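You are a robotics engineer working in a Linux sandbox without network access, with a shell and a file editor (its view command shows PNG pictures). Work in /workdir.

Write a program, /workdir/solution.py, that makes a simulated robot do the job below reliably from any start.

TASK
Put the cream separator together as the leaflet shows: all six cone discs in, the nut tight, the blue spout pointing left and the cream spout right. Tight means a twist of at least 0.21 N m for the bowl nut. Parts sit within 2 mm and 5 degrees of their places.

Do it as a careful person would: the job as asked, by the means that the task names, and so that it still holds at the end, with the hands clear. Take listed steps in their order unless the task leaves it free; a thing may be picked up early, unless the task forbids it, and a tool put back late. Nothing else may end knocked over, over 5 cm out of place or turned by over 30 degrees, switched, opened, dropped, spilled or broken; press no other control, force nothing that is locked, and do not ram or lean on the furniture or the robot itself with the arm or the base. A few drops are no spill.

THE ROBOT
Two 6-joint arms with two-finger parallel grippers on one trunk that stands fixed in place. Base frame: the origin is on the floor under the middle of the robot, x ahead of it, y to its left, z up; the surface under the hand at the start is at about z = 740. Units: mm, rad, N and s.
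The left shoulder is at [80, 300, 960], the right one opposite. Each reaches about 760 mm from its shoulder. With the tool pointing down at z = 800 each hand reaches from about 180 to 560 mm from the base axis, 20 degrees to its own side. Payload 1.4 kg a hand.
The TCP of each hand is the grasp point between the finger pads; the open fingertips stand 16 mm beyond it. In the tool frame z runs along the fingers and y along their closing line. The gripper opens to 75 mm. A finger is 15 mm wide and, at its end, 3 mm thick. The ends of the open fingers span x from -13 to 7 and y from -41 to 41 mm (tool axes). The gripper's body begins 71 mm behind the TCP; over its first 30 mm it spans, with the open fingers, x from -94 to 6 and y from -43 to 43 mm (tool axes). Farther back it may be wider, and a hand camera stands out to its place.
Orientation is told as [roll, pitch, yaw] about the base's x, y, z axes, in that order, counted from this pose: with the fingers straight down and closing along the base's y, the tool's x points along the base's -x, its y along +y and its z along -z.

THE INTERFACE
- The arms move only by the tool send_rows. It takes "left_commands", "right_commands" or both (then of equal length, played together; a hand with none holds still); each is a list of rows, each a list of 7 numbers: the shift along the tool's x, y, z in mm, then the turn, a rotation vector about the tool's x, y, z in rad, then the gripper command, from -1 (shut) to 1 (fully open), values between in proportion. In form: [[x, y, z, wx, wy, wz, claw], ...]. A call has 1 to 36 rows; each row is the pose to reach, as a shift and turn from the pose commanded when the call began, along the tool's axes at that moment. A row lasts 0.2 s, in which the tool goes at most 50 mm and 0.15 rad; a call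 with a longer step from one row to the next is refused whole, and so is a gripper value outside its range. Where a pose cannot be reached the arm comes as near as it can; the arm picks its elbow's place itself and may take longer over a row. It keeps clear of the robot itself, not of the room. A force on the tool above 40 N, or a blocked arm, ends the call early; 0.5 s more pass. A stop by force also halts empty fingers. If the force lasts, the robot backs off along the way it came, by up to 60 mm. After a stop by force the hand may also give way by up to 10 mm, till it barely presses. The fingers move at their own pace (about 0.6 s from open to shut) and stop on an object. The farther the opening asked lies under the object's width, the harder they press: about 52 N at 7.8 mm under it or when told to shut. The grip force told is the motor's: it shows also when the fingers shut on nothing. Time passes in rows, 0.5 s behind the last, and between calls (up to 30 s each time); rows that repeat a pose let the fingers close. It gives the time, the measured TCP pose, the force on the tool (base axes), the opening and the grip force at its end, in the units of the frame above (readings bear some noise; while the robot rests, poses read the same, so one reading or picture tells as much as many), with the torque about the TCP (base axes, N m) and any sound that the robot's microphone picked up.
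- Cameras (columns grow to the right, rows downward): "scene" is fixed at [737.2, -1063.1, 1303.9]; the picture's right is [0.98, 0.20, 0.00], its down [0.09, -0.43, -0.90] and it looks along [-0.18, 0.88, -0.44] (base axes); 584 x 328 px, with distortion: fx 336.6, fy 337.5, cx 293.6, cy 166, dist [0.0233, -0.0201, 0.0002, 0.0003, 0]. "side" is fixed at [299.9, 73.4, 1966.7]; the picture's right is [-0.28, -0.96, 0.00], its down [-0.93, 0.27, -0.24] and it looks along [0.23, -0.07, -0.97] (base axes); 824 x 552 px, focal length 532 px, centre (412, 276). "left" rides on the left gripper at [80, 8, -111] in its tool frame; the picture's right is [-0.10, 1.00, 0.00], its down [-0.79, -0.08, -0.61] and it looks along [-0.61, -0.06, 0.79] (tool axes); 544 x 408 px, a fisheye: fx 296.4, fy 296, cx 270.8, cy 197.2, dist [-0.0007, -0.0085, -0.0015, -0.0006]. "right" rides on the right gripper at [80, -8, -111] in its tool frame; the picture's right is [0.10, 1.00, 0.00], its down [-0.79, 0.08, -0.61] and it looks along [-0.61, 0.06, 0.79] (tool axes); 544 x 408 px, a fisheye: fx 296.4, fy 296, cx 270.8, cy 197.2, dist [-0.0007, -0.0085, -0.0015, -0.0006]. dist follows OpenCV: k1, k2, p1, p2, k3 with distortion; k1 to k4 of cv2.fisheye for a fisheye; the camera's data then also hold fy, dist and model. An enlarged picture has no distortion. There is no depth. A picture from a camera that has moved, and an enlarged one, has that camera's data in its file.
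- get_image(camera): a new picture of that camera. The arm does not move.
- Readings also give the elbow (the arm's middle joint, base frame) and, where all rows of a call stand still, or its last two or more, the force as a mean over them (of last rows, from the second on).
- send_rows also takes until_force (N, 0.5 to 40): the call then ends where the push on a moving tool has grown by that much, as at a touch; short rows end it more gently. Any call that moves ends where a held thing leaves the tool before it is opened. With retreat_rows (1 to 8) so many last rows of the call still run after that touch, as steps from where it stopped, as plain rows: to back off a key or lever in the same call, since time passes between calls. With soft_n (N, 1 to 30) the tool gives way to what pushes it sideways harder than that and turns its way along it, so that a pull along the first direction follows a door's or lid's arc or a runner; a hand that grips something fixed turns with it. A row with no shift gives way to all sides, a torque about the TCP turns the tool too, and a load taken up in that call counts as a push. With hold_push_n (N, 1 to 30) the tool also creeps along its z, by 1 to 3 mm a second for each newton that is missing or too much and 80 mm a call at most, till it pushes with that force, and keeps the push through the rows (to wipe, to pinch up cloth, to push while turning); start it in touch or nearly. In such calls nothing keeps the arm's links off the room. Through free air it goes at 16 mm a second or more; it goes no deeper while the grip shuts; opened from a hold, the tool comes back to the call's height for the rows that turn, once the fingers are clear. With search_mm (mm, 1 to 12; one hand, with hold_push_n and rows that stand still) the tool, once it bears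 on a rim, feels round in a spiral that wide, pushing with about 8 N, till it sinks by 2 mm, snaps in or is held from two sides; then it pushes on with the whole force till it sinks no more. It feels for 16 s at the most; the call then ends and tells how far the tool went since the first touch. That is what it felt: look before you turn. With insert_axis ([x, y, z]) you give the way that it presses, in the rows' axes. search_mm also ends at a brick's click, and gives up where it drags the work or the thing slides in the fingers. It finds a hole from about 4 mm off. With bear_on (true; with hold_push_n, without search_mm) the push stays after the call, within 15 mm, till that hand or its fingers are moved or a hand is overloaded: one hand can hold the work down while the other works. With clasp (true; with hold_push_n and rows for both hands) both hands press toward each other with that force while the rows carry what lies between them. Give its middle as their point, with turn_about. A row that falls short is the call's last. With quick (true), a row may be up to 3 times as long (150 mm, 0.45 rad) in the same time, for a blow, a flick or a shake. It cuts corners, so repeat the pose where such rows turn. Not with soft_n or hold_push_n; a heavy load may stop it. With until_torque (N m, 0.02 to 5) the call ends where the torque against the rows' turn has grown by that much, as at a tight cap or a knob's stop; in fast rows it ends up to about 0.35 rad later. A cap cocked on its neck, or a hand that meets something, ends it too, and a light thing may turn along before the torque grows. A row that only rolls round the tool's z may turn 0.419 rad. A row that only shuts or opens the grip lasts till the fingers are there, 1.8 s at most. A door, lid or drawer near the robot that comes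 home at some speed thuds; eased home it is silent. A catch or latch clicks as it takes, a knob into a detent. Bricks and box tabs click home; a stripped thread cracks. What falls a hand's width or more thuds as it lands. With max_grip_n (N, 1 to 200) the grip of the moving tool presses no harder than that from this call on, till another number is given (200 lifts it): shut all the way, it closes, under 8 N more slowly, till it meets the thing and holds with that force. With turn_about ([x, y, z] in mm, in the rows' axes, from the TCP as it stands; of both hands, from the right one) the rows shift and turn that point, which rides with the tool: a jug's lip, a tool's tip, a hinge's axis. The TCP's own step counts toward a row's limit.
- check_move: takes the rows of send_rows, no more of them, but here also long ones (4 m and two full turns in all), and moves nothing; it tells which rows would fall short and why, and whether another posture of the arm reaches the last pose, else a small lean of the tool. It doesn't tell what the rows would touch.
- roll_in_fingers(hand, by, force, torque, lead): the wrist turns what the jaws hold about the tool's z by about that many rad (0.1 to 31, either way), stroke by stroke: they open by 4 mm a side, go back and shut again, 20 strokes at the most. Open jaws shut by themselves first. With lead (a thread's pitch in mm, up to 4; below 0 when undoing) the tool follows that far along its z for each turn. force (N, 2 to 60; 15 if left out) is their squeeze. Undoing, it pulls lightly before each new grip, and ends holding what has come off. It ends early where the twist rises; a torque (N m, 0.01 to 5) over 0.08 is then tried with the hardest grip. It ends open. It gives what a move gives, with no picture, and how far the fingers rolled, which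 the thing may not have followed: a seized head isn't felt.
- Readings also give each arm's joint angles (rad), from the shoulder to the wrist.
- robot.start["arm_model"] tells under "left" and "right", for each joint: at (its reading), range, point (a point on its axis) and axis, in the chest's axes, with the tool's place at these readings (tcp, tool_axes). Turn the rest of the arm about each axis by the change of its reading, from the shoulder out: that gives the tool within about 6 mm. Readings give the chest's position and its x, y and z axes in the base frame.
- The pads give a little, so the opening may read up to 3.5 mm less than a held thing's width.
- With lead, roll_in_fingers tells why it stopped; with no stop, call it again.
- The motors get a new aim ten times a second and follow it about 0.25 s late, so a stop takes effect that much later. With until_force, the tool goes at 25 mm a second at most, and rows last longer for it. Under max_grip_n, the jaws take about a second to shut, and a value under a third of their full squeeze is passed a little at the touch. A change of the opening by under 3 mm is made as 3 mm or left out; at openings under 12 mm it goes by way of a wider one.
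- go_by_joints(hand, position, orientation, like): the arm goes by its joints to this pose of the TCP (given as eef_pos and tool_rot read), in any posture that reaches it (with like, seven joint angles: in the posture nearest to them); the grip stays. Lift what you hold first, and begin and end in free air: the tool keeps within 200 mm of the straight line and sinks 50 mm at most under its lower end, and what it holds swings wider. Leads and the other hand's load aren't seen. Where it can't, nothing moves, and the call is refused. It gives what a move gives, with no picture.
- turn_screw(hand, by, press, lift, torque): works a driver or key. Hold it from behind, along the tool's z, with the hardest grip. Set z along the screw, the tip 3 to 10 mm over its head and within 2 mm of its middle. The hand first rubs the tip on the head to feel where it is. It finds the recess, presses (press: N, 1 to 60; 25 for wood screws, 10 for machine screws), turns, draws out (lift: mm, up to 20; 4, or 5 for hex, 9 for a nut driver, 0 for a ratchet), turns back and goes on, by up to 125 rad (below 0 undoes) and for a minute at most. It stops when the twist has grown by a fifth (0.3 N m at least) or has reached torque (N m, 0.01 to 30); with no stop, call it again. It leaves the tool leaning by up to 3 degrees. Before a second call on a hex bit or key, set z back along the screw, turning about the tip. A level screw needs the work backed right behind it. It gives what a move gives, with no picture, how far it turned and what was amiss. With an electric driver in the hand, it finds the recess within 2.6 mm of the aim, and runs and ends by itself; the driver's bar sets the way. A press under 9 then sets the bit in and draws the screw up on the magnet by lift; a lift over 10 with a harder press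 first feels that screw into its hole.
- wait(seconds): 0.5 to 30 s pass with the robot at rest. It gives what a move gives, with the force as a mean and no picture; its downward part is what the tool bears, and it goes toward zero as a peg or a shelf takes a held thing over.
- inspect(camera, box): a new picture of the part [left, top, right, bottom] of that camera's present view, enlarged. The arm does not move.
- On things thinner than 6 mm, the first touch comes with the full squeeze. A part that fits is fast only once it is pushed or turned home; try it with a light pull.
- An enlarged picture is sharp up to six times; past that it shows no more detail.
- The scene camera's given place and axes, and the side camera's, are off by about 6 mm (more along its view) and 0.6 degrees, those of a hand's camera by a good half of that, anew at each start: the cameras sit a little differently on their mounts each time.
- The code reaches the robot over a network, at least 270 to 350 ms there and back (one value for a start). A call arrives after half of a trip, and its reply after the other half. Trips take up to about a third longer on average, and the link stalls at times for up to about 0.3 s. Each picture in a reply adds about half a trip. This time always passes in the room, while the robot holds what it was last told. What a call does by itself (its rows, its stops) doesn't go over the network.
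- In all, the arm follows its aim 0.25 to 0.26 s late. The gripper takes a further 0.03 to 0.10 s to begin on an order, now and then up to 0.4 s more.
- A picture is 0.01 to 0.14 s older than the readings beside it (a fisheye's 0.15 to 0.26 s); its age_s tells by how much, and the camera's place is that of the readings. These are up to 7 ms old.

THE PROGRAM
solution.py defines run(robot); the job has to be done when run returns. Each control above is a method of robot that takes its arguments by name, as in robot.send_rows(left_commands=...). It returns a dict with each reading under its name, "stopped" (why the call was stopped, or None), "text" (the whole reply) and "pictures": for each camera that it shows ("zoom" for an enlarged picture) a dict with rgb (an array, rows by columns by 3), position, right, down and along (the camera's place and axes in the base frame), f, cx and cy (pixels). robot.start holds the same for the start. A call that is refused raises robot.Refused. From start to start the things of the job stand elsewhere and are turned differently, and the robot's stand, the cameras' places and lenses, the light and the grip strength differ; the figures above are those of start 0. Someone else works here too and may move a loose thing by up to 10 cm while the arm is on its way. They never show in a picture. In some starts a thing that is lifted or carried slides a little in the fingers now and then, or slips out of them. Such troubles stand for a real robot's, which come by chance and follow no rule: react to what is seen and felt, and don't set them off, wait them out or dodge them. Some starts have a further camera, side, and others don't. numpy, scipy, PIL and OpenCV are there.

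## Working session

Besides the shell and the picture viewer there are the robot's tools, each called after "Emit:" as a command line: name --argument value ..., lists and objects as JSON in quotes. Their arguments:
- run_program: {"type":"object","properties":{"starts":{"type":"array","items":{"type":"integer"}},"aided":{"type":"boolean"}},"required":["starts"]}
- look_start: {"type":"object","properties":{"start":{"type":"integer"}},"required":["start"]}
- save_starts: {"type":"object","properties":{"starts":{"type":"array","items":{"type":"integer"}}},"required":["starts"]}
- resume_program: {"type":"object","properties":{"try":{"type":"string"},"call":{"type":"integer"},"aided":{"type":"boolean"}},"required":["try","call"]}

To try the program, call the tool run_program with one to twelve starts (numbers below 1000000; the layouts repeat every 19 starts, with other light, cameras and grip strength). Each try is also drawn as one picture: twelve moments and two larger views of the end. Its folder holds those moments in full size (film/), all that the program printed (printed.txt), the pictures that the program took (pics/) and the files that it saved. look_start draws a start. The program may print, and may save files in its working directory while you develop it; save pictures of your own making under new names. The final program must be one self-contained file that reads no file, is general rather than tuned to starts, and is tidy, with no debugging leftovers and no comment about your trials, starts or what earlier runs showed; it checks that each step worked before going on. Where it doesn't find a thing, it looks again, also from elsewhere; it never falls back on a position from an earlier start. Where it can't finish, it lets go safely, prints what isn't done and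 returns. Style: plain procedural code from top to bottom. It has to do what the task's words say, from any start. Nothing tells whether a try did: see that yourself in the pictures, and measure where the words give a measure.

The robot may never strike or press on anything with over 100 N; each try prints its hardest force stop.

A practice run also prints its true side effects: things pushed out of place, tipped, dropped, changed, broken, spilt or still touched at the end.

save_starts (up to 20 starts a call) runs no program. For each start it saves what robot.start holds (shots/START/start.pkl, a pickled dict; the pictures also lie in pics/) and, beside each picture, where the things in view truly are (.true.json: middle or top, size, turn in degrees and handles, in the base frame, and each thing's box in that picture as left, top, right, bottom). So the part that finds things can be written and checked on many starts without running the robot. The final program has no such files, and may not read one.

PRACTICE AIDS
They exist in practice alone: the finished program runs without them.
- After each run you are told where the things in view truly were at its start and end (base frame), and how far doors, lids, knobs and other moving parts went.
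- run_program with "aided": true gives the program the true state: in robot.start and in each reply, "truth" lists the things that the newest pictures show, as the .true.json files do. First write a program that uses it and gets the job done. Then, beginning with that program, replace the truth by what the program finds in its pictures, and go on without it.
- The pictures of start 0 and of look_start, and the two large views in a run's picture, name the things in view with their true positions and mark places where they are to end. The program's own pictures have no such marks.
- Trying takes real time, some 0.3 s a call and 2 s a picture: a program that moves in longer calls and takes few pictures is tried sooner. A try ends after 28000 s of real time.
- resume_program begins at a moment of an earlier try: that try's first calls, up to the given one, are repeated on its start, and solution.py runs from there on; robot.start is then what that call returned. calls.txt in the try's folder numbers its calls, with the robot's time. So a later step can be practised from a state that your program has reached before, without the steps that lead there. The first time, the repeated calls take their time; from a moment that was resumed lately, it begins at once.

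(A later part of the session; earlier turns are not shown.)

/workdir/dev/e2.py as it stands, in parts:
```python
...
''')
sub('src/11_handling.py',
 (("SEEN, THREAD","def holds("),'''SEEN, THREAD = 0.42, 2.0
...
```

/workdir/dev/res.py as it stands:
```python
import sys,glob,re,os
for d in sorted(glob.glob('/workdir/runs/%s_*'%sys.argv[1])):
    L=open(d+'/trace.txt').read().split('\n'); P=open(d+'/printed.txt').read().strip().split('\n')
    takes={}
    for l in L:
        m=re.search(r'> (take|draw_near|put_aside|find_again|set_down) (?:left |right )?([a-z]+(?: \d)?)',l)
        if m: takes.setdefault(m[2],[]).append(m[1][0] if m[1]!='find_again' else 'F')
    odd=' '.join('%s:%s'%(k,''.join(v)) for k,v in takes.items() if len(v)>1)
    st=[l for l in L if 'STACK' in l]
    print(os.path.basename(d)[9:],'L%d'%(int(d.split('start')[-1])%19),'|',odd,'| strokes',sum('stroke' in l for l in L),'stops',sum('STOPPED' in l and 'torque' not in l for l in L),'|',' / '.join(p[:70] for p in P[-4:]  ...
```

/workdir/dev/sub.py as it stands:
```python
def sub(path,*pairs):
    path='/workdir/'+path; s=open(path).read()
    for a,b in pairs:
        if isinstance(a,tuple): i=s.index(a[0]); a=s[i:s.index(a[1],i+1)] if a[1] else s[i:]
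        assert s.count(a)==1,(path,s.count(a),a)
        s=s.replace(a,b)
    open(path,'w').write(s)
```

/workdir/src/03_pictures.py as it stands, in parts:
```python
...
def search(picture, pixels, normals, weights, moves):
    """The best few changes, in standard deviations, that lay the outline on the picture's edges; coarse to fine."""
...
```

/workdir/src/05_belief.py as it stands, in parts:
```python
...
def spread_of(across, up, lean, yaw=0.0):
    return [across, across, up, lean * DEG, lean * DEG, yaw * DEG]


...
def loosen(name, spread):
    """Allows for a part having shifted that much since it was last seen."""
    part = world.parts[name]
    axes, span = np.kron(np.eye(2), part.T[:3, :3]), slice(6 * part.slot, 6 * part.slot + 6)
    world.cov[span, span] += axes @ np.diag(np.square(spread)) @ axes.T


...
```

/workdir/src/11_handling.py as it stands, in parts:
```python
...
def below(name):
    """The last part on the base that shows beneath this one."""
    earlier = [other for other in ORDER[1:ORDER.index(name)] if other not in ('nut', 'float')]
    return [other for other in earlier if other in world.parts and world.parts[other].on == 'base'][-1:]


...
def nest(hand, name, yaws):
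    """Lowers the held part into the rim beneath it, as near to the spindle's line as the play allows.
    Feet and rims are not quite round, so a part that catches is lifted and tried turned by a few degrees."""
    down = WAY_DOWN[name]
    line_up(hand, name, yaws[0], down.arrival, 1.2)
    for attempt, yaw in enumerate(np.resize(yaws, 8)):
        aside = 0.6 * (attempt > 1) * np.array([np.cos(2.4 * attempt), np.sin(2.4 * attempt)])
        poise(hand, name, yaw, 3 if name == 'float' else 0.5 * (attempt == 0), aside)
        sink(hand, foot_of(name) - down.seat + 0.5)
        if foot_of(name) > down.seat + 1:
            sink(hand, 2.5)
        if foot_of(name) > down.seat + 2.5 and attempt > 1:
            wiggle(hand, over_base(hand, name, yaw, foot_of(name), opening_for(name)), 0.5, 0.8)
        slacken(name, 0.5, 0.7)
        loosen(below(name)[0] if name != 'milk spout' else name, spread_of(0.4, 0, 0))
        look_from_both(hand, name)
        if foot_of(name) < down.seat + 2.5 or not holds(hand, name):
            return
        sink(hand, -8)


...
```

```bash
cd /workdir/dev; cat > /tmp/e.py <<'E'
from sub import sub
sub('src/11_handling.py',("""        loosen(below(name)[0] if name != 'milk spout' else name, spread_of(0.4, 0, 0))
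""","""        if name != 'milk spout':
            loosen(below(name)[0], spread_of(0.4, 0, 0))
"""))
E
PYTHONPATH=. python /tmp/e.py; cd ..; dev/mk.sh dev/full.py; python -c "import solution"; grep -n "necked" runs/044_start72/trace.txt | cut -c1-170 | head -30
```

```text
291:[216] CHECKPOINT necked disc clock 578
292:[216] > fit necked disc
293:[216]   > make_ready necked disc
294:[216]     PLAN necked disc right tilt 50 head 20 cost 1.2 spot None slack 37
296:[216]   > take right necked disc <[-3. -1. 35.] y-160>
297:[219]     see#154 r w necked disc fit 0.33 NO at [563.1 106.8 739.6] axis [-0.1  0.8] inno [-9.4 -3.1 -2.5]
299:[219]   > make_ready necked disc
300:[219]     > find_again necked disc
345:[233]     PLAN necked disc right tilt 50 head 20 cost 1.2 spot None slack 39
347:[233]   > take right necked disc <[-3. -1. 35.] y-160>
348:[235]     see#197 r w necked disc fit 0.53 OK at [563.7 103.8 746.6] axis [0.1 0.7] inno [-11.    6.9  -1.3]
349:[237]     see#198 r z necked disc fit 0.23 NO at [565.  106.1 749.4] axis [-0.2  0.1] inno [ 1.1  5.4 -1. ]
351:[242]     see#199 r z necked disc fit 0.36 NO at [566.4 102.6 787.7] axis [4.2 4.1] inno [-2.   4.8 -0.8]
352:[242]     see#200 r z necked disc fit 0.32 NO at [565.6  98.6 791.3] axis [-1.3  3.7] inno [-5.5  8.1 -3.3]
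354:[242]   > set_on right necked disc
355:[244]     see#201 r z necked disc fit 0.44 OK at [642.7 -51.4 949.1] axis [4.6 4.1] inno [-1.8  4.6 -1.7]
356:[244]     see#202 r z necked disc fit 0.44 NO at [641.5 -53.7 950.7] axis [2.7 4.1] inno [-3.3  6.  -3.9]
361:[245]     see#207 l z necked disc fit 0.18 NO at [642.6 -50.8 947.6] axis [4.8 4.3] inno [ 1.2 -0.1 -0.6]
362:[245]     see#208 l z necked disc fit 0.32 NO at [638.1 -50.9 957. ] axis [-2. -6.] inno [-0.4 10.  -3.1]
363:[246]     lined necked disc [ -0.1  -0.3 203.9] axis [0.1 0.2]
364:[248]     see#209 r z necked disc fit 0.50 OK at [642.4 -52.  921.9] axis [-1.8 -0.7] inno [-0.5  1.6 -3.4]
365:[248]     see#210 r z necked disc fit 0.47 NO at [637.5 -51.  922.8] axis [-0.6 -2.7] inno [ 2.6  2.9 -7.2]
370:[249]     see#215 l z necked disc fit 0.23 NO at [652.8 -67.2 917.3] axis [-1.8 -1.1] inno [-7.9 -4.9 17.3]
371:[249]     see#216 l z necked disc fit 0.33 NO at [636.1 -45.8 927.5] axis [-2.9 -8.4] inno [ 2.7  7.7 -6.6]
372:[250]     lined necked disc [ -0.    0.5 177.7] axis [-0.1 -0.1]
377:[259]     see#217 r z necked disc fit 0.51 OK at [641.8 -52.2 948. ] axis [-1.  -1.5] inno [ 1.2  1.4 -4.2]
378:[259]     see#218 r z necked disc fit 0.51 NO at [642.  -51.9 947.8] axis [-0.8 -1.5] inno [ 1.4  1.2 -3.9]
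383:[260]     see#223 l z necked disc fit 0.17 NO at [651.3 -63.2 944.4] axis [-1.  -1.3] inno [-5.3 -3.5 12.5]
384:[260]     see#224 l z necked disc fit 0.44 OK at [636.8 -42.3 955.4] axis [ -5.7 -10.2] inno [ 6.1  9.6 -9.2]
385:[264]     see#225 r z necked disc fit 0.58 OK at [634.1 -57.7 945.1] axis [-0.4  4.4] inno [  0.3  -0.7 -14.3]
```

Emit:
run_program --starts '[102,108,110,96,94,98,100,105]' --aided true

```text
start 102: the program ran to its end; ended at 1979 s after 762 calls; force stops 0; side effects: none; picture: runs/046_start102/film.png
truly, at the start (base frame, mm): sealing ring middle [450.0, 340.0, 762.0], turned -92.0 degrees; cone disc middle [448.0, 252.0, 769.0], turned -92.0 degrees; cone disc middle [445.0, 164.0, 769.0], turned -92.0 degrees; cone disc middle [442.0, 76.0, 769.0], turned -92.0 degrees; cone disc middle [540.0, 337.0, 769.0], turned -92.0 degrees; cone disc middle [538.0, 249.0, 769.0], turned -92.0 degrees; cone disc middle [535.0, 161.0, 769.0], turned -92.0 degrees; necked disc middle [532.0, 73.0, 778.0], turned -92.0 degrees; bowl hood middle [491.0, -71.0, 773.0], turned 93.0 degrees; milk spout middle [719.0, 139.0, 770.0], turned -21.0 degrees; cream spout middle [490.0, -244.0, 761.0], turned -77.0 degrees; float chamber middle [713.0, -163.0, 768.0], turned 143.0 degrees; float middle [457.0, -412.0, 752.0], turned -147.0 degrees; milk can middle [730.0, -448.0, 783.0], turned 102.0 degrees; bowl nut middle [421.0, -34.0, 746.0], turned -98.0 degrees; peg board middle [491.0, 206.0, 760.0], turned -92.0 degrees
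truly, at the end (base frame, mm): sealing ring middle [645.0, -50.0, 850.0], turned -161.0 degrees; cone disc middle [644.0, -50.0, 871.0], turned -118.0 degrees; cone disc middle [645.0, -50.0, 867.0], turned -128.0 degrees; cone disc middle [645.0, -50.0, 863.0], turned -106.0 degrees; cone disc middle [645.0, -51.0, 882.0], turned -104.0 degrees; cone disc middle [644.0, -50.0, 875.0], turned -112.0 degrees; cone disc middle [645.0, -50.0, 878.0], turned -85.0 degrees; necked disc middle [645.0, -50.0, 895.0], turned -86.0 degrees; bowl hood middle [646.0, -50.0, 885.0], turned 85.0 degrees; milk spout middle [646.0, -13.0, 870.0], turned 90.0 degrees; cream spout middle [647.0, -86.0, 897.0], turned -88.0 degrees; float chamber middle [647.0, -50.0, 940.0], turned 137.0 degrees; float middle [649.0, -50.0, 950.0], turned -120.0 degrees; milk can middle [647.0, -50.0, 1003.0], turned 143.0 degrees; bowl nut middle [645.0, -50.0, 925.0], turned -37.0 degrees; peg board middle [491.0, 206.0, 760.0], turned -92.0 degrees
truly, parts that move: separator crank turns from 0 (shut) to 360 (open) degrees: -0 at the start, -0 to -0 on the way, -0 at the end
Not done: float
calls 762 clock 1978.8 wall 07:03 07:30

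start 108: the program ran to its end; ended at 2698 s after 1053 calls; force stops 0; side effects: none; picture: runs/046_start108/film.png
truly, at the start (base frame, mm): sealing ring middle [448.0, 458.0, 762.0], turned -87.0 degrees; cone disc middle [453.0, 370.0, 769.0], turned -87.0 degrees; cone disc middle [458.0, 282.0, 769.0], turned -87.0 degrees; cone disc middle [463.0, 194.0, 769.0], turned -87.0 degrees; cone disc middle [538.0, 463.0, 769.0], turned -87.0 degrees; cone disc middle [543.0, 375.0, 769.0], turned -87.0 degrees; cone disc middle [548.0, 287.0, 769.0], turned -87.0 degrees; necked disc middle [553.0, 199.0, 778.0], turned -87.0 degrees; bowl hood middle [524.0, 94.0, 773.0], turned 72.0 degrees; milk spout middle [691.0, 263.0, 770.0], turned 89.0 degrees; cream spout middle [485.0, -105.0, 761.0], turned -175.0 degrees; float chamber middle [679.0, -119.0, 768.0], turned -9.0 degrees; float middle [517.0, -268.0, 752.0], turned 162.0 degrees; milk can middle [751.0, -413.0, 783.0], turned 18.0 degrees; bowl nut middle [574.0, -1.0, 746.0], turned -18.0 degrees; peg board middle [500.0, 328.0, 760.0], turned -87.0 degrees
truly, at the end (base frame, mm): sealing ring middle [645.0, 49.0, 850.0], turned -162.0 degrees; cone disc middle [645.0, 50.0, 863.0], turned -128.0 degrees; cone disc middle [645.0, 50.0, 867.0], turned -109.0 degrees; cone disc middle [645.0, 50.0, 871.0], turned -98.0 degrees; cone disc middle [645.0, 50.0, 875.0], turned -91.0 degrees; cone disc middle [645.0, 50.0, 878.0], turned -128.0 degrees; cone disc middle [645.0, 50.0, 882.0], turned -104.0 degrees; necked disc middle [645.0, 50.0, 895.0], turned -98.0 degrees; bowl hood middle [645.0, 51.0, 885.0], turned 68.0 degrees; milk spout middle [647.0, 87.0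, 870.0], turned 88.0 degrees; cream spout middle [646.0, 13.0, 897.0], turned -91.0 degrees; float chamber middle [646.0, 51.0, 940.0], turned -1.0 degrees; float middle [645.0, 51.0, 950.0], turned -177.0 degrees; milk can middle [646.0, 51.0, 1003.0], turned 73.0 degrees; bowl nut middle [645.0, 50.0, 925.0], turned 61.0 degrees; peg board middle [500.0, 328.0, 760.0], turned -87.0 degrees
truly, parts that move: separator crank turns from 0 (shut) to 360 (open) degrees: -0 at the start, -0 to -0 on the way, -0 at the end
Not done: float
calls 1053 clock 2698.0 wall 07:03 07:37

start 110: the program ran to its end; ended at 2979 s after 1139 calls; force stops 0; side effects: none; picture: runs/046_start110/film.png
truly, at the start (base frame, mm): sealing ring middle [471.0, 361.0, 762.0], turned -93.0 degrees; cone disc middle [466.0, 273.0, 769.0], turned -93.0 degrees; cone disc middle [462.0, 186.0, 769.0], turned -93.0 degrees; cone disc middle [458.0, 98.0, 769.0], turned -93.0 degrees; cone disc middle [561.0, 357.0, 769.0], turned -93.0 degrees; cone disc middle [556.0, 269.0, 769.0], turned -93.0 degrees; cone disc middle [552.0, 181.0, 769.0], turned -93.0 degrees; necked disc middle [548.0, 93.0, 778.0], turned -93.0 degrees; bowl hood middle [467.0, -4.0, 773.0], turned -101.0 degrees; milk spout middle [704.0, 206.0, 770.0], turned -108.0 degrees; cream spout middle [500.0, -237.0, 761.0], turned -90.0 degrees; float chamber middle [706.0, -194.0, 768.0], turned 79.0 degrees; float middle [478.0, -410.0, 752.0], turned -14.0 degrees; milk can middle [744.0, -400.0, 783.0], turned 98.0 degrees; bowl nut middle [529.0, -99.0, 746.0], turned -150.0 degrees; peg board middle [509.0, 227.0, 760.0], turned -93.0 degrees
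truly, at the end (base frame, mm): sealing ring middle [645.0, -49.0, 850.0], turned -165.0 degrees; cone disc middle [645.0, -50.0, 871.0], turned -145.0 degrees; cone disc middle [645.0, -50.0, 863.0], turned -122.0 degrees; cone disc middle [645.0, -50.0, 867.0], turned -90.0 degrees; cone disc middle [645.0, -50.0, 882.0], turned -109.0 degrees; cone disc middle [645.0, -50.0, 879.0], turned -132.0 degrees; cone disc middle [645.0, -50.0, 875.0], turned -131.0 degrees; necked disc middle [645.0, -50.0, 895.0], turned -87.0 degrees; bowl hood middle [645.0, -50.0, 885.0], turned -120.0 degrees; milk spout middle [645.0, -14.0, 870.0], turned 88.0 degrees; cream spout middle [643.0, -89.0, 897.0], turned -91.0 degrees; float chamber middle [643.0, -52.0, 940.0], turned 66.0 degrees; float middle [578.0, -223.0, 752.0], turned 13.0 degrees; milk can middle [744.0, -400.0, 783.0], turned 98.0 degrees; bowl nut middle [645.0, -50.0, 925.0], turned -23.0 degrees; peg board middle [509.0, 227.0, 760.0], turned -93.0 degrees
truly, parts that move: separator crank turns from 0 (shut) to 360 (open) degrees: -0 at the start, -0 to -0 on the way, -0 at the end
Not done: chamber, float, can
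calls 1139 clock 2979.2 wall 07:03 07:42

start 96: the program ran to its end; ended at 2697 s after 1017 calls; force stops 1, the hardest at 40 N; side effects: none; picture: runs/046_start96/film.png
truly, at the start (base frame, mm): sealing ring middle [478.0, 301.0, 762.0], turned -96.0 degrees; cone disc middle [469.0, 213.0, 769.0], turned -96.0 degrees; cone disc middle [461.0, 125.0, 769.0], turned -96.0 degrees; cone disc middle [452.0, 38.0, 769.0], turned -96.0 degrees; cone disc middle [568.0, 292.0, 769.0], turned -96.0 degrees; cone disc middle [559.0, 204.0, 769.0], turned -96.0 degrees; cone disc middle [550.0, 117.0, 769.0], turned -96.0 degrees; necked disc middle [541.0, 29.0, 778.0], turned -96.0 degrees; bowl hood middle [502.0, -100.0, 773.0], turned -138.0 degrees; milk spout middle [705.0, 67.0, 770.0], turned 84.0 degrees; cream spout middle [554.0, -289.0, 761.0], turned -96.0 degrees; float chamber middle [805.0, -247.0, 768.0], turned 73.0 degrees; float middle [515.0, -559.0, 752.0], turned 7.0 degrees; milk can middle [701.0, -527.0, 783.0], turned 81.0 degrees; bowl nut middle [409.0, -176.0, 746.0], turned -9.0 degrees; peg board middle [510.0, 165.0, 760.0], turned -96.0 degrees
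truly, at the end (base frame, mm): sealing ring middle [644.0, -150.0, 850.0], turned -112.0 degrees; cone disc middle [644.0, -150.0, 871.0], turned -133.0 degrees; cone disc middle [645.0, -150.0, 867.0], turned -144.0 degrees; cone disc middle [645.0, -150.0, 863.0], turned -122.0 degrees; cone disc middle [644.0, -150.0, 882.0], turned -129.0 degrees; cone disc middle [644.0, -150.0, 878.0], turned -111.0 degrees; cone disc middle [645.0, -150.0, 875.0], turned -143.0 degrees; necked disc middle [645.0, -150.0, 895.0], turned -116.0 degrees; bowl hood middle [645.0, -150.0, 885.0], turned -146.0 degrees; milk spout middle [645.0, -115.0, 870.0], turned 89.0 degrees; cream spout middle [644.0, -189.0, 897.0], turned -91.0 degrees; float chamber middle [646.0, -151.0, 940.0], turned 111.0 degrees; float middle [648.0, -149.0, 950.0], turned 45.0 degrees; milk can middle [646.0, -151.0, 1003.0], turned 119.0 degrees; bowl nut middle [645.0, -150.0, 925.0], turned 71.0 degrees; peg board middle [510.0, 165.0, 760.0], turned -96.0 degrees
truly, parts that move: separator crank turns from 0 (shut) to 360 (open) degrees: -0 at the start, -0 to -0 on the way, -0 at the end
Not done: float
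calls 1017 clock 2696.7 wall 07:03 07:41

start 94: the program ran to its end; ended at 1837 s after 734 calls; force stops 0; side effects: none; picture: runs/046_start94/film.png
truly, at the start (base frame, mm): sealing ring middle [416.0, 337.0, 762.0], turned -84.0 degrees; cone disc middle [425.0, 250.0, 769.0], turned -84.0 degrees; cone disc middle [434.0, 162.0, 769.0], turned -84.0 degrees; cone disc middle [442.0, 75.0, 769.0], turned -84.0 degrees; cone disc middle [506.0, 346.0, 769.0], turned -84.0 degrees; cone disc middle [514.0, 259.0, 769.0], turned -84.0 degrees; cone disc middle [523.0, 171.0, 769.0], turned -84.0 degrees; necked disc middle [532.0, 84.0, 778.0], turned -84.0 degrees; bowl hood middle [487.0, -72.0, 773.0], turned -28.0 degrees; milk spout middle [660.0, 46.0, 770.0], turned -87.0 degrees; cream spout middle [425.0, -314.0, 761.0], turned -92.0 degrees; float chamber middle [739.0, -239.0, 768.0], turned -20.0 degrees; float middle [430.0, -468.0, 752.0], turned 76.0 degrees; milk can middle [721.0, -487.0, 783.0], turned -80.0 degrees; bowl nut middle [480.0, -169.0, 746.0], turned 69.0 degrees; peg board middle [474.0, 211.0, 760.0], turned -84.0 degrees
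truly, at the end (base frame, mm): sealing ring middle [595.0, -99.0, 850.0], turned -171.0 degrees; cone disc middle [595.0, -100.0, 863.0], turned -136.0 degrees; cone disc middle [595.0, -100.0, 867.0], turned -132.0 degrees; cone disc middle [595.0, -100.0, 871.0], turned -109.0 degrees; cone disc middle [595.0, -100.0, 875.0], turned -101.0 degrees; cone disc middle [595.0, -100.0, 878.0], turned -137.0 degrees; cone disc middle [595.0, -100.0, 882.0], turned -84.0 degrees; necked disc middle [595.0, -100.0, 895.0], turned -110.0 degrees; bowl hood middle [595.0, -99.0, 885.0], turned -17.0 degrees; milk spout middle [596.0, -63.0, 870.0], turned 89.0 degrees; cream spout middle [597.0, -137.0, 897.0], turned -88.0 degrees; float chamber middle [596.0, -100.0, 940.0], turned -20.0 degrees; float middle [599.0, -99.0, 950.0], turned 123.0 degrees; milk can middle [596.0, -100.0, 1003.0], turned -39.0 degrees; bowl nut middle [595.0, -100.0, 925.0], turned -143.0 degrees; peg board middle [474.0, 211.0, 760.0], turned -84.0 degrees
truly, parts that move: separator crank turns from 0 (shut) to 360 (open) degrees: -0 at the start, -0 to -0 on the way, -0 at the end
The cream spout has left the fingers.
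The separator is put together.
calls 734 clock 1836.8 wall 07:03 07:28

start 98: the program ran to its end; ended at 2393 s after 947 calls; force stops 0; side effects: none; picture: runs/046_start98/film.png
truly, at the start (base frame, mm): sealing ring middle [409.0, 363.0, 762.0], turned -86.0 degrees; cone disc middle [416.0, 275.0, 769.0], turned -86.0 degrees; cone disc middle [422.0, 187.0, 769.0], turned -86.0 degrees; cone disc middle [428.0, 100.0, 769.0], turned -86.0 degrees; cone disc middle [499.0, 369.0, 769.0], turned -86.0 degrees; cone disc middle [505.0, 281.0, 769.0], turned -86.0 degrees; cone disc middle [511.0, 194.0, 769.0], turned -86.0 degrees; necked disc middle [518.0, 106.0, 778.0], turned -86.0 degrees; bowl hood middle [747.0, 32.0, 773.0], turned -108.0 degrees; milk spout middle [642.0, 317.0, 770.0], turned 87.0 degrees; cream spout middle [495.0, -137.0, 761.0], turned -97.0 degrees; float chamber middle [711.0, -96.0, 768.0], turned -179.0 degrees; float middle [461.0, -381.0, 752.0], turned -82.0 degrees; milk can middle [661.0, -392.0, 783.0], turned 113.0 degrees; bowl nut middle [437.0, 22.0, 746.0], turned -150.0 degrees; peg board middle [463.0, 234.0, 760.0], turned -86.0 degrees
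truly, at the end (base frame, mm): sealing ring middle [595.0, 0.0, 850.0], turned -158.0 degrees; cone disc middle [595.0, 0.0, 863.0], turned -53.0 degrees; cone disc middle [595.0, 0.0, 867.0], turned -105.0 degrees; cone disc middle [595.0, 0.0, 871.0], turned -105.0 degrees; cone disc middle [595.0, 0.0, 879.0], turned -112.0 degrees; cone disc middle [595.0, 0.0, 883.0], turned -106.0 degrees; necked disc middle [595.0, 0.0, 896.0], turned -98.0 degrees; bowl hood middle [595.0, -1.0, 885.0], turned -99.0 degrees; milk spout middle [597.0, 37.0, 870.0], turned 88.0 degrees; cream spout middle [596.0, -37.0, 897.0], turned -90.0 degrees; float chamber middle [596.0, 0.0, 940.0], turned 156.0 degrees; float middle [597.0, 0.0, 950.0], turned -40.0 degrees; milk can middle [597.0, 0.0, 1003.0], turned 151.0 degrees; bowl nut middle [595.0, 0.0, 925.0], turned -85.0 degrees; peg board middle [463.0, 234.0, 760.0], turned -86.0 degrees
truly, parts that move: separator crank turns from 0 (shut) to 360 (open) degrees: -0 at the start, -0 to -0 on the way, -0 at the end
The separator is put together.
calls 947 clock 2393.0 wall 07:03 07:36

start 100: the program ran to its end; ended at 2142 s after 833 calls; force stops 0; side effects: none; picture: runs/046_start100/film.png
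truly, at the start (base frame, mm): sealing ring middle [432.0, 464.0, 762.0], turned -91.0 degrees; cone disc middle [430.0, 376.0, 769.0], turned -91.0 degrees; cone disc middle [429.0, 288.0, 769.0], turned -91.0 degrees; cone disc middle [427.0, 200.0, 769.0], turned -91.0 degrees; cone disc middle [522.0, 462.0, 769.0], turned -91.0 degrees; cone disc middle [520.0, 374.0, 769.0], turned -91.0 degrees; cone disc middle [519.0, 286.0, 769.0], turned -91.0 degrees; necked disc middle [517.0, 198.0, 778.0], turned -91.0 degrees; bowl hood middle [481.0, 13.0, 773.0], turned -174.0 degrees; milk spout middle [680.0, 236.0, 770.0], turned 121.0 degrees; cream spout middle [541.0, -225.0, 761.0], turned -65.0 degrees; float chamber middle [773.0, -49.0, 768.0], turned 61.0 degrees; float middle [488.0, -451.0, 752.0], turned -83.0 degrees; milk can middle [709.0, -452.0, 783.0], turned 178.0 degrees; bowl nut middle [413.0, -66.0, 746.0], turned -48.0 degrees; peg board middle [474.0, 331.0, 760.0], turned -91.0 degrees
truly, at the end (base frame, mm): sealing ring middle [595.0, -1.0, 850.0], turned -157.0 degrees; cone disc middle [595.0, 0.0, 871.0], turned -174.0 degrees; cone disc middle [595.0, 0.0, 867.0], turned -122.0 degrees; cone disc middle [595.0, 0.0, 863.0], turned -111.0 degrees; cone disc middle [595.0, 0.0, 878.0], turned -129.0 degrees; cone disc middle [595.0, 0.0, 882.0], turned -122.0 degrees; cone disc middle [595.0, 0.0, 875.0], turned -124.0 degrees; necked disc middle [595.0, 0.0, 895.0], turned -114.0 degrees; bowl hood middle [595.0, 0.0, 885.0], turned -176.0 degrees; milk spout middle [597.0, 37.0, 870.0], turned 89.0 degrees; cream spout middle [598.0, -37.0, 897.0], turned -89.0 degrees; float chamber middle [598.0, 1.0, 940.0], turned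 45.0 degrees; float middle [601.0, 2.0, 950.0], turned -15.0 degrees; milk can middle [598.0, 1.0, 1003.0], turned -134.0 degrees; bowl nut middle [595.0, 0.0, 925.0], turned 45.0 degrees; peg board middle [474.0, 331.0, 760.0], turned -91.0 degrees
truly, parts that move: separator crank turns from 0 (shut) to 360 (open) degrees: -0 at the start, -0 to -0 on the way, -0 at the end
The separator is put together.
calls 833 clock 2141.7 wall 07:03 07:31

start 105: the program ran to its end; ended at 2351 s after 891 calls; force stops 0; side effects: none; picture: runs/046_start105/film.png
truly, at the start (base frame, mm): sealing ring middle [456.0, 461.0, 762.0], turned -90.0 degrees; cone disc middle [457.0, 373.0, 769.0], turned -90.0 degrees; cone disc middle [458.0, 285.0, 769.0], turned -90.0 degrees; cone disc middle [458.0, 197.0, 769.0], turned -90.0 degrees; cone disc middle [546.0, 461.0, 769.0], turned -90.0 degrees; cone disc middle [547.0, 373.0, 769.0], turned -90.0 degrees; cone disc middle [548.0, 285.0, 769.0], turned -90.0 degrees; necked disc middle [548.0, 197.0, 778.0], turned -90.0 degrees; bowl hood middle [503.0, 70.0, 773.0], turned 68.0 degrees; milk spout middle [684.0, 337.0, 770.0], turned 96.0 degrees; cream spout middle [537.0, -179.0, 761.0], turned 88.0 degrees; float chamber middle [765.0, -99.0, 768.0], turned -141.0 degrees; float middle [557.0, -413.0, 752.0], turned -176.0 degrees; milk can middle [762.0, -344.0, 783.0], turned 96.0 degrees; bowl nut middle [419.0, 37.0, 746.0], turned 126.0 degrees; peg board middle [502.0, 329.0, 760.0], turned -90.0 degrees
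truly, at the end (base frame, mm): sealing ring middle [646.0, 50.0, 850.0], turned -153.0 degrees; cone disc middle [645.0, 50.0, 867.0], turned -131.0 degrees; cone disc middle [645.0, 50.0, 863.0], turned -121.0 degrees; cone disc middle [645.0, 50.0, 871.0], turned -103.0 degrees; cone disc middle [645.0, 50.0, 879.0], turned -97.0 degrees; cone disc middle [645.0, 50.0, 883.0], turned -123.0 degrees; cone disc middle [645.0, 50.0, 875.0], turned -116.0 degrees; bowl hood middle [646.0, 50.0, 885.0], turned 72.0 degrees; milk spout middle [645.0, 87.0, 870.0], turned 88.0 degrees; cream spout middle [641.0, 13.0, 897.0], turned -93.0 degrees; float chamber middle [643.0, 50.0, 940.0], turned -118.0 degrees; float middle [418.0, 51.0, 752.0], turned -79.0 degrees; milk can middle [762.0, -344.0, 783.0], turned 96.0 degrees; bowl nut middle [645.0, 50.0, 925.0], turned -149.0 degrees
truly, parts that move: separator crank turns from 0 (shut) to 360 (open) degrees: -0 at the start, -0 to -0 on the way, -0 at the end
The robot refused a call: the rows must be a list of 1 to 36 entries
Not done: chamber, float, can
calls 891 clock 2351.0 wall 07:03 07:37
```

```bash
cd /workdir; python dev/res.py 046; cat > dev/up.py <<'E'
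import sys,glob,re,os
for d in sorted(glob.glob('/workdir/runs/%s*'%sys.argv[1])):
    L=open(d+'/trace.txt').read().split('\n'); n=k=0; print(os.path.basename(d)[4:]); last=''
    for i,l in enumerate(L):
        if '> set_on' in l: n=k=0
        if ' poised ' in l: n+=1; po=re.search(r'\[([^\[]*?)\] axis',l)[1].split()[:2]
        if ' dip ' in l: k+=1
        m=re.search(r'LETGO (milk|cream|chamber|can|float)\D*\[(.*?)\] axis \[(.*?)\](.*)',l)
        if m and n: last='%s x%d/%d po[%s] go[%s] ax[%s]'%(m[1],n,k,' '.join(po),' '.join(m[2].split()),' '.join(m[3].split()))
        m=re.search(r'SITS (milk|cream|chamber|can|float)\D*? (\S+)(?: \[(.*?)\] lean (\S+) yaw (\S+))?$',l)
        if m and (len(sys.argv)<3 or m[1] in sys.argv[2:]):
            t=[x for x in L[i+1].split('TRUTH')[-1].split('axis')[0].split('|') if m[1] in x and not (m[1]=='float' and 'chamber' in x)]
            print('  ',last,'->',m[2],'[%s]'%' '.join((m[3] or '').split()[:2]),m[5] if m[1] in 'milk cream' else '','T',re.sub(r'spout|z\d+| t0','',' '.join(t[0].split()[1:])) if t else '')
E
python dev/up.py 046
```

```text
100 L5 | chamber:dt cream:ttt float:tt can:tt | strokes 20 stops 0 | The separator is put together. / calls 833 clock 2141.7 wall 07:03 07:31 |  [ 1.4 -0.9] [ 0.9 -0.1] [0.9 0.9] [1.5 0.8] [1.1 1. ]
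102 L7 | milk:tst cream:tt | strokes 21 stops 0 | Not done: float / calls 762 clock 1978.8 wall 07:03 07:30 |  [-0.3 0.7] [-0.3 0.2] [ 1.1 -0.6] [3. 1.] [ 1. -0.7]
105 L10 | chamber:dt float:tstps milk:ttt cream:tstt | strokes 21 stops 0 | The robot refused a call: the rows must be a list of 1 to 36 entries / Not done: chamber, float, can / calls 891 clock 2351.0 wall 07:03 07:37 |  [0.5 1.5] [ 0.9 -0.9] [ 0.8 -1.1]
108 L13 | nut:tst float:tsttsttst chamber:tt can:tttt | strokes 21 stops 0 | Not done: float / calls 1053 clock 2698.0 wall 07:03 07:37 |  [ 0.2 -0.7] [-0.2 0.8] [0.6 0.6] [-2. -0.3] [0.5 0.7]
110 L15 | milk:tstt cream:ttt chamber:tt float:ttsttsttsttsttsttst | strokes 21 stops 0 | Not done: chamber, float, can / calls 1139 clock 2979.2 wall 07:03 07:42 |  [-1.7 0. ] [1.4 0.4] [-0.9 -2.7] [-2.7 -4.8]
94 L18 | milk:tst cream:tFt float:tt can:tt | strokes 21 stops 1 | The cream spout has left the fingers. / The separator is put together. / calls 734 clock 1836.8 wall 07:03 07:28 |  [0.4 1.5] [-0.1 0.6] [-0.5 -0.9] [0.6 0.8] [-0.7 -1.2]
96 L1 | ring:tst disc 5:tst disc 6:tst chamber:tstt milk:tt float:tt | strokes 23 stops 1 | Not done: float / calls 1017 clock 2696.7 wall 07:03 07:41 |  [-0.3 1. ] [ 0.1 -0.4] [-0.8 -0.9] [1.3 1.9] [-0.9 -0.8]
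98 L3 | cream:tt chamber:ttt | strokes 20 stops 0 | The separator is put together. / calls 947 clock 2393.0 wall 07:03 07:36 |  [-0.1 -0.7] [0.1 0.2] [1.1 0.2] [ 0.4 -0.5] [1.1 0.1]
start100
   milk x1/10 po[-0.2 -0.6] go[-0.1 -0.9 100.4] ax[-0.1 -0.1] -> 0.68 [-0. -1.4] 88.7 T  [595.4 -2. ]  y89.0
   cream x1/5 po[0.2 -1.5] go[0.4 -1.3 136.9] ax[-0.1 0.] -> 1.08 [1. -1.9] -87.6 T  [596.1 -1.1]  y-87.0
   cream x1/7 po[1.2 -0.9] go[1.6 -0.8 136.7] ax[-0. 0.1] -> 0.89 [1.6 -0.8] -89.4 T  [596.4 -0. ]  y-89.0
   cream x2/6 po[1.7 -0.3] go[1. -1.4 137.6] ax[-0.4 0.] -> 0.81 [1. -1.2] -89.0 T  [596.4 -0. ]  y-89.0
   chamber x1/5 po[0.6 -0.1] go[1. -0.3 173.6] ax[-0.3 -0.3] -> 0.65 [1.2 -0.5]  T [596. 0.] 
   float x1/12 po[0.5 0.6] go[-1. 0.4 198.5] ax[-0.3 -0.5] -> 1.87 [-3.2 -1.9]  T [592. -2.] 
   float x1/9 po[0.3 -0.3] go[1. -0.3 199.2] ax[-0.2 0.2] -> 0.65 [1.2 0.5]  T [597. 0.] 
   can x1/7 po[-1.3 0.] go[-2.1 -0.3 220.2] ax[0.1 0.] -> 1.08 [-2.2 0.]  T [594. -1.] 
   can x2/8 po[1.2 1.] go[1.3 1.1 219.9] ax[-0.3 -0.] -> 0.76 [1.1 1.]  T [598. 1.] 
start102
   milk x1/4 po[0.3 0.1] go[0.7 0.4 100.8] ax[-0.3 0.1] -> 0.42 [0.8 0.1] 89.8 T  [646.4 -50. ]  y89.0
   cream x5/30 po[-0.4 -0.3] go[0.5 -0.3 136.7] ax[-0.2 0.] -> 0.93 [0.8 -0.5] -85.4 T  [645.4 -50.1]  y-86.0
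   cream x1/8 po[-0.7 0.1] go[-0.3 0.7 137.] ax[-0.7 -0.2] -> 0.64 [0.1 0.7] -86.8 T  [644.7 -49. ]  y-88.0
   chamber x2/2 po[-0.4 -0.5] go[0.2 -0.1 173.4] ax[-0.6 -0.6] -> 0.09 [0.2 -0.1]  T [646. -50.] 
   float x3/24 po[-1.3 0.1] go[-0.5 0. 197.2] ax[-0.6 -0.2] -> 1.61 [3.2 0.6]  T [649. -50.] 
   can x1/2 po[0.3 0.4] go[1.3 0.3 220.6] ax[0. 0.] -> 0.60 [1. -0.7]  T [647. -50.] 
start105
   milk x1/6 po[-0.5 0.4] go[0.3 0.1 101.] ax[-0.2 0.7] -> 1.12 [0.6 0.8] 95.6 T  [645.9 50.2]  y96.0
   milk x1/6 po[-0. 0.4] go[0.8 -0.4 100.5] ax[-0.3 -0.2] -> 1.07 [0.9 -0.4] 95.3 T  [646.2 49.1]  y95.0
   milk x1/4 po[0.1 -0.5] go[0.6 -0.5 100.7] ax[-0.5 0.2] -> 0.71 [0.6 -0.5] 86.5 T  [645.4 49.1]  y86.0
   cream x1/12 po[0.3 -1.5] go[1.2 0. 136.9] ax[-0.4 0.1] -> 0.74 [-0.1 1.] -93.7 T  [646.3 50. ]  y-92.0
   cream x1/6 po[0.3 0.2] go[0.8 -0.4 136.8] ax[-0.6 0.2] -> 0.50 [0.1 0.6] -92.5 T  [646.6 50. ]  y-91.0
   chamber x2/6 po[1.7 -1.] go[1.1 -1.5 174.] ax[-0.1 -0.2] -> 0.67 [0.8 -1.1]  T [647. 50.] 
start108
   milk x1/6 po[-0.3 -0.5] go[-0.2 -0.6 101.4] ax[-0.4 -0.1] -> 0.70 [-0.6 -1.3] 89.2 T  [645.4 48. ]  y89.0
   cream x1/1 po[-0.7 -1.2] go[-0.4 -1.2 136.8] ax[-0. -0.3] -> 0.58 [0.2 -0.8] -87.1 T  [645.7 49. ]  y-88.0
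   chamber x3/25 po[0.4 0.4] go[0.7 0.3 172.5] ax[-0.2 -0.1] -> 0.87 [1.5 -0.9]  T [647. 50.] 
   chamber x1/10 po[-0.3 0.4] go[0.3 0.1 173.1] ax[-0.5 0.1] -> 0.04 [0.1 -0.]  T [646. 50.] 
   float x1/9 po[-0. 0.2] go[1.4 -0.5 199.4] ax[-0.6 0.3] -> 0.87 [1.7 0.3]  T [647. 49.] 
   float x1/10 po[-0.5 -0.7] go[-1. -0.6 198.8] ax[-1.5 0.9] -> 0.95 [-1.9 0.3]  T [643. 50.] 
   float x1/5 po[-0.6 -0.] go[-1.2 0.2 199.] ax[-0.9 0.3] -> 0.67 [-1.3 0.2]  T [643. 50.] 
   can x2/11 po[-1. 0.1] go[-2. 0.8 220.3] ax[0. -0.3] -> 0.89 [-1.7 0.6]  T [643. 51.] 
   can x2/17 po[0.1 0.1] go[0.8 0.7 220.4] ax[-0.2 0.] -> 1.06 [1.4 1.6]  T [646. 50.] 
   can x1/6 po[2.3 1.6] go[1.9 2. 220.3] ax[-0.1 -0.1] -> 1.39 [2.2 1.7]  T [646. 51.] 
   can x3/17 po[4.5 0.7] go[0.8 1.8 221.] ax[0.8 -0.2] -> 0.46 [0.5 0.7]  T [646. 51.] 
start110
   milk x1/10 po[0.2 -0.7] go[1.8 -1.4 101.2] ax[-0.6 0.2] -> 0.74 [1.2 -0.9] 90.8 T  [646.6 -51. ]  y91.0
   milk x1/7 po[-0.3 -0.3] go[0.5 0.1 100.6] ax[-0.3 -0.1] -> 0.21 [0.4 0.2] 90.2 T  [645.4 -50. ]  y89.0
   cream x4/11 po[0.5 -0.4] go[-1.9 -1.1 137.2] ax[0.3 0.1] -> 1.35 [-1.3 -1.2] -96.8 T  [643.9 -50.2]  y-96.0
   cream x5/16 po[-1.9 -0.6] go[-1.5 -0.5 138.5] ax[0.1 0.1] -> 0.98 [-1.9 -0.1] -88.0 T  [643.7 -50. ]  y-88.0
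   cream x1/6 po[-1.9 0.4] go[-1.5 0.2 136.6] ax[-0.1 -0.3] -> 0.82 [-1.5 0.5] -93.3 T  [643.9 -50.1]  y-93.0
   chamber x1/8 po[-0.7 1.] go[-1.2 1. 172.2] ax[-0.2 -0.] -> 0.99 [-1.5 1.3]  T [644. -50.] 
   chamber x1/3 po[0.1 0.3] go[1.2 0.7 172.7] ax[-0.6 -0.3] -> 0.60 [0.5 1.1]  T [647. -50.] 
   float x1/6 po[0.3 0.2] go[1. 0.4 199.5] ax[-0.4 -0.1] -> 1.03 [2.1 -0.2]  T [647. -51.] 
   float x1/12 po[-0.1 1.1] go[1.1 2.1 199.5] ax[-0.6 -0.3] -> 1.05 [1.4 1.5]  T [647. -49.] 
   float x1/8 po[0.4 -0.] go[1.7 0.9 199.2] ax[-0.6 -0.3] -> 1.30 [2.6 -0.]  T [647. -50.] 
   float x1/6 po[-0.5 0.] go[0.5 1.1 199.3] ax[-0.3 -0.1] -> 2.69 [4.9 2.3]  T [650. -47.] 
   float x1/12 po[-0.7 2.7] go[-0.5 2.1 198.1] ax[-0.3 -0.2] -> 3.35 [-0.2 -6.7]  T [643. -56.] 
   float x1/12 po[2.9 1.5] go[4.1 2.9 200.] ax[0.2 -1.6] -> 2.75 [-2.7 -4.8]  T [641. -54.] 
start94
   milk x1/7 po[-0.4 0.4] go[-0.2 0.3 100.1] ax[-0.6 0.] -> 0.55 [0.2 1.1] 89.6 T  [594.7 -99. ]  y88.0
   cream x1/2 po[-0.2 1.] go[-0.1 1.2 137.3] ax[-0.3 -0.1] -> 0.38 [0.3 0.7] -89.3 T  [595.7 -99. ]  y-88.0
   chamber x3/16 po[1.3 0.] go[-0.6 -0.5 172.6] ax[0.2 0.2] -> 0.28 [-0.4 -0.4]  T [ 596. -100.] 
   float x1/12 po[0.9 1.8] go[1.9 1.2 199.5] ax[-0.8 -0.3] -> 3.85 [-7.3 -2.6]  T [ 589. -102.] 
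   float x1/1 po[-0.7 -0.4] go[-0.2 -0.7 199.] ax[0.1 -0.1] -> 0.53 [0.4 -1.]  T [ 596. -100.] 
   can x1/1 po[-2.2 -0.6] go[-2.6 -0. 220.1] ax[-0.1 -0.] -> 1.29 [-2.6 0.1]  T [ 594. -100.] 
   can x1/4 po[-1.6 -0.6] go[-1.4 -0.9 222.2] ax[-0.3 -0.1] -> 0.69 [-0.7 -1.2]  T [ 596. -100.] 
start96
   milk x3/17 po[-0.2 -0.4] go[-0.3 -0.2 100.8] ax[-0.1 -0.4] -> 0.78 [1. -0.5] 93.9 T  [ 646.6 -150.9]  y94.0
   milk x1/7 po[0.2 0.4] go[0.3 0.5 100.7] ax[-0.5 0.] -> 0.31 [0.3 0.5] 88.9 T  [ 645.7 -150. ]  y88.0
   cream x1/6 po[0.3 0.1] go[0.9 0.3 136.9] ax[-0.3 -0.2] -> 0.51 [1. 0.3] -90.5 T  [ 645.6 -150. ]  y-91.0
   chamber x2/12 po[1.7 0.8] go[1.8 1.1 172.7] ax[-0.3 -0.1] -> 0.88 [1.4 1.]  T [ 647. -150.] 
   chamber x5/41 po[-0.5 0.4] go[0.3 0.4 172.8] ax[-0.5 -0.] -> 0.21 [0.4 0.2]  T [ 645. -150.] 
   float x5/60 po[0.3 1.] go[1.3 1.6 200.2] ax[-5.6 4.2] -> 3.13 [-1.6 -6.]  T [ 643. -156.] 
   float x1/6 po[-0.3 0.4] go[0.3 0.9 200.5] ax[-0.8 -0.4] -> 0.63 [0.8 1.]  T [ 647. -149.] 
   can x1/7 po[-1. -1.3] go[-1.2 -0.9 220.4] ax[-0.1 0.] -> 0.61 [-0.9 -0.8]  T [ 646. -151.] 
start98
   milk x2/16 po[-0.4 -0.2] go[-0.7 -0.1 100.7] ax[-0.1 -0.] -> 0.34 [0.2 -0.6] 88.3 T  [594.7 -1. ]  y88.0
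   cream x5/31 po[-0.6 -2.] go[-1.5 -1.9 136.5] ax[0.1 0.1] -> 1.22 [-1.1 -2.2] -88.4 T  [594.7 -1. ]  y-88.0
   cream x1/8 po[-0.4 -1.5] go[-0.7 -1.4 136.9] ax[-0.5 0.] -> 0.45 [-0.4 -0.8] -89.4 T  [595.7 -1. ]  y-88.0
   chamber x3/12 po[1.1 -1.8] go[0.3 -0.8 176.8] ax[0.1 -0.] -> inf [0.6 -0.9]  T [597. 0.] 
   chamber x3/26 po[1.9 -0.8] go[2.4 -0.5 172.5] ax[-0.4 0.1] -> 0.98 [1.9 0.4]  T [597. 1.] 
   chamber x4/21 po[1.7 0.9] go[-0.6 -0. 172.9] ax[0. -0.2] -> 0.29 [-0.5 0.3]  T [595. 0.] 
   float x1/8 po[0.6 0.3] go[0.1 0.1 199.3] ax[-0.2 -0.1] -> 0.17 [0.2 -0.3]  T [596. 0.] 
   can x1/12 po[1.3 0.3] go[1.3 -0.1 219.7] ax[0. -0.2] -> 0.55 [1.1 0.1]  T [597. 0.] 
```

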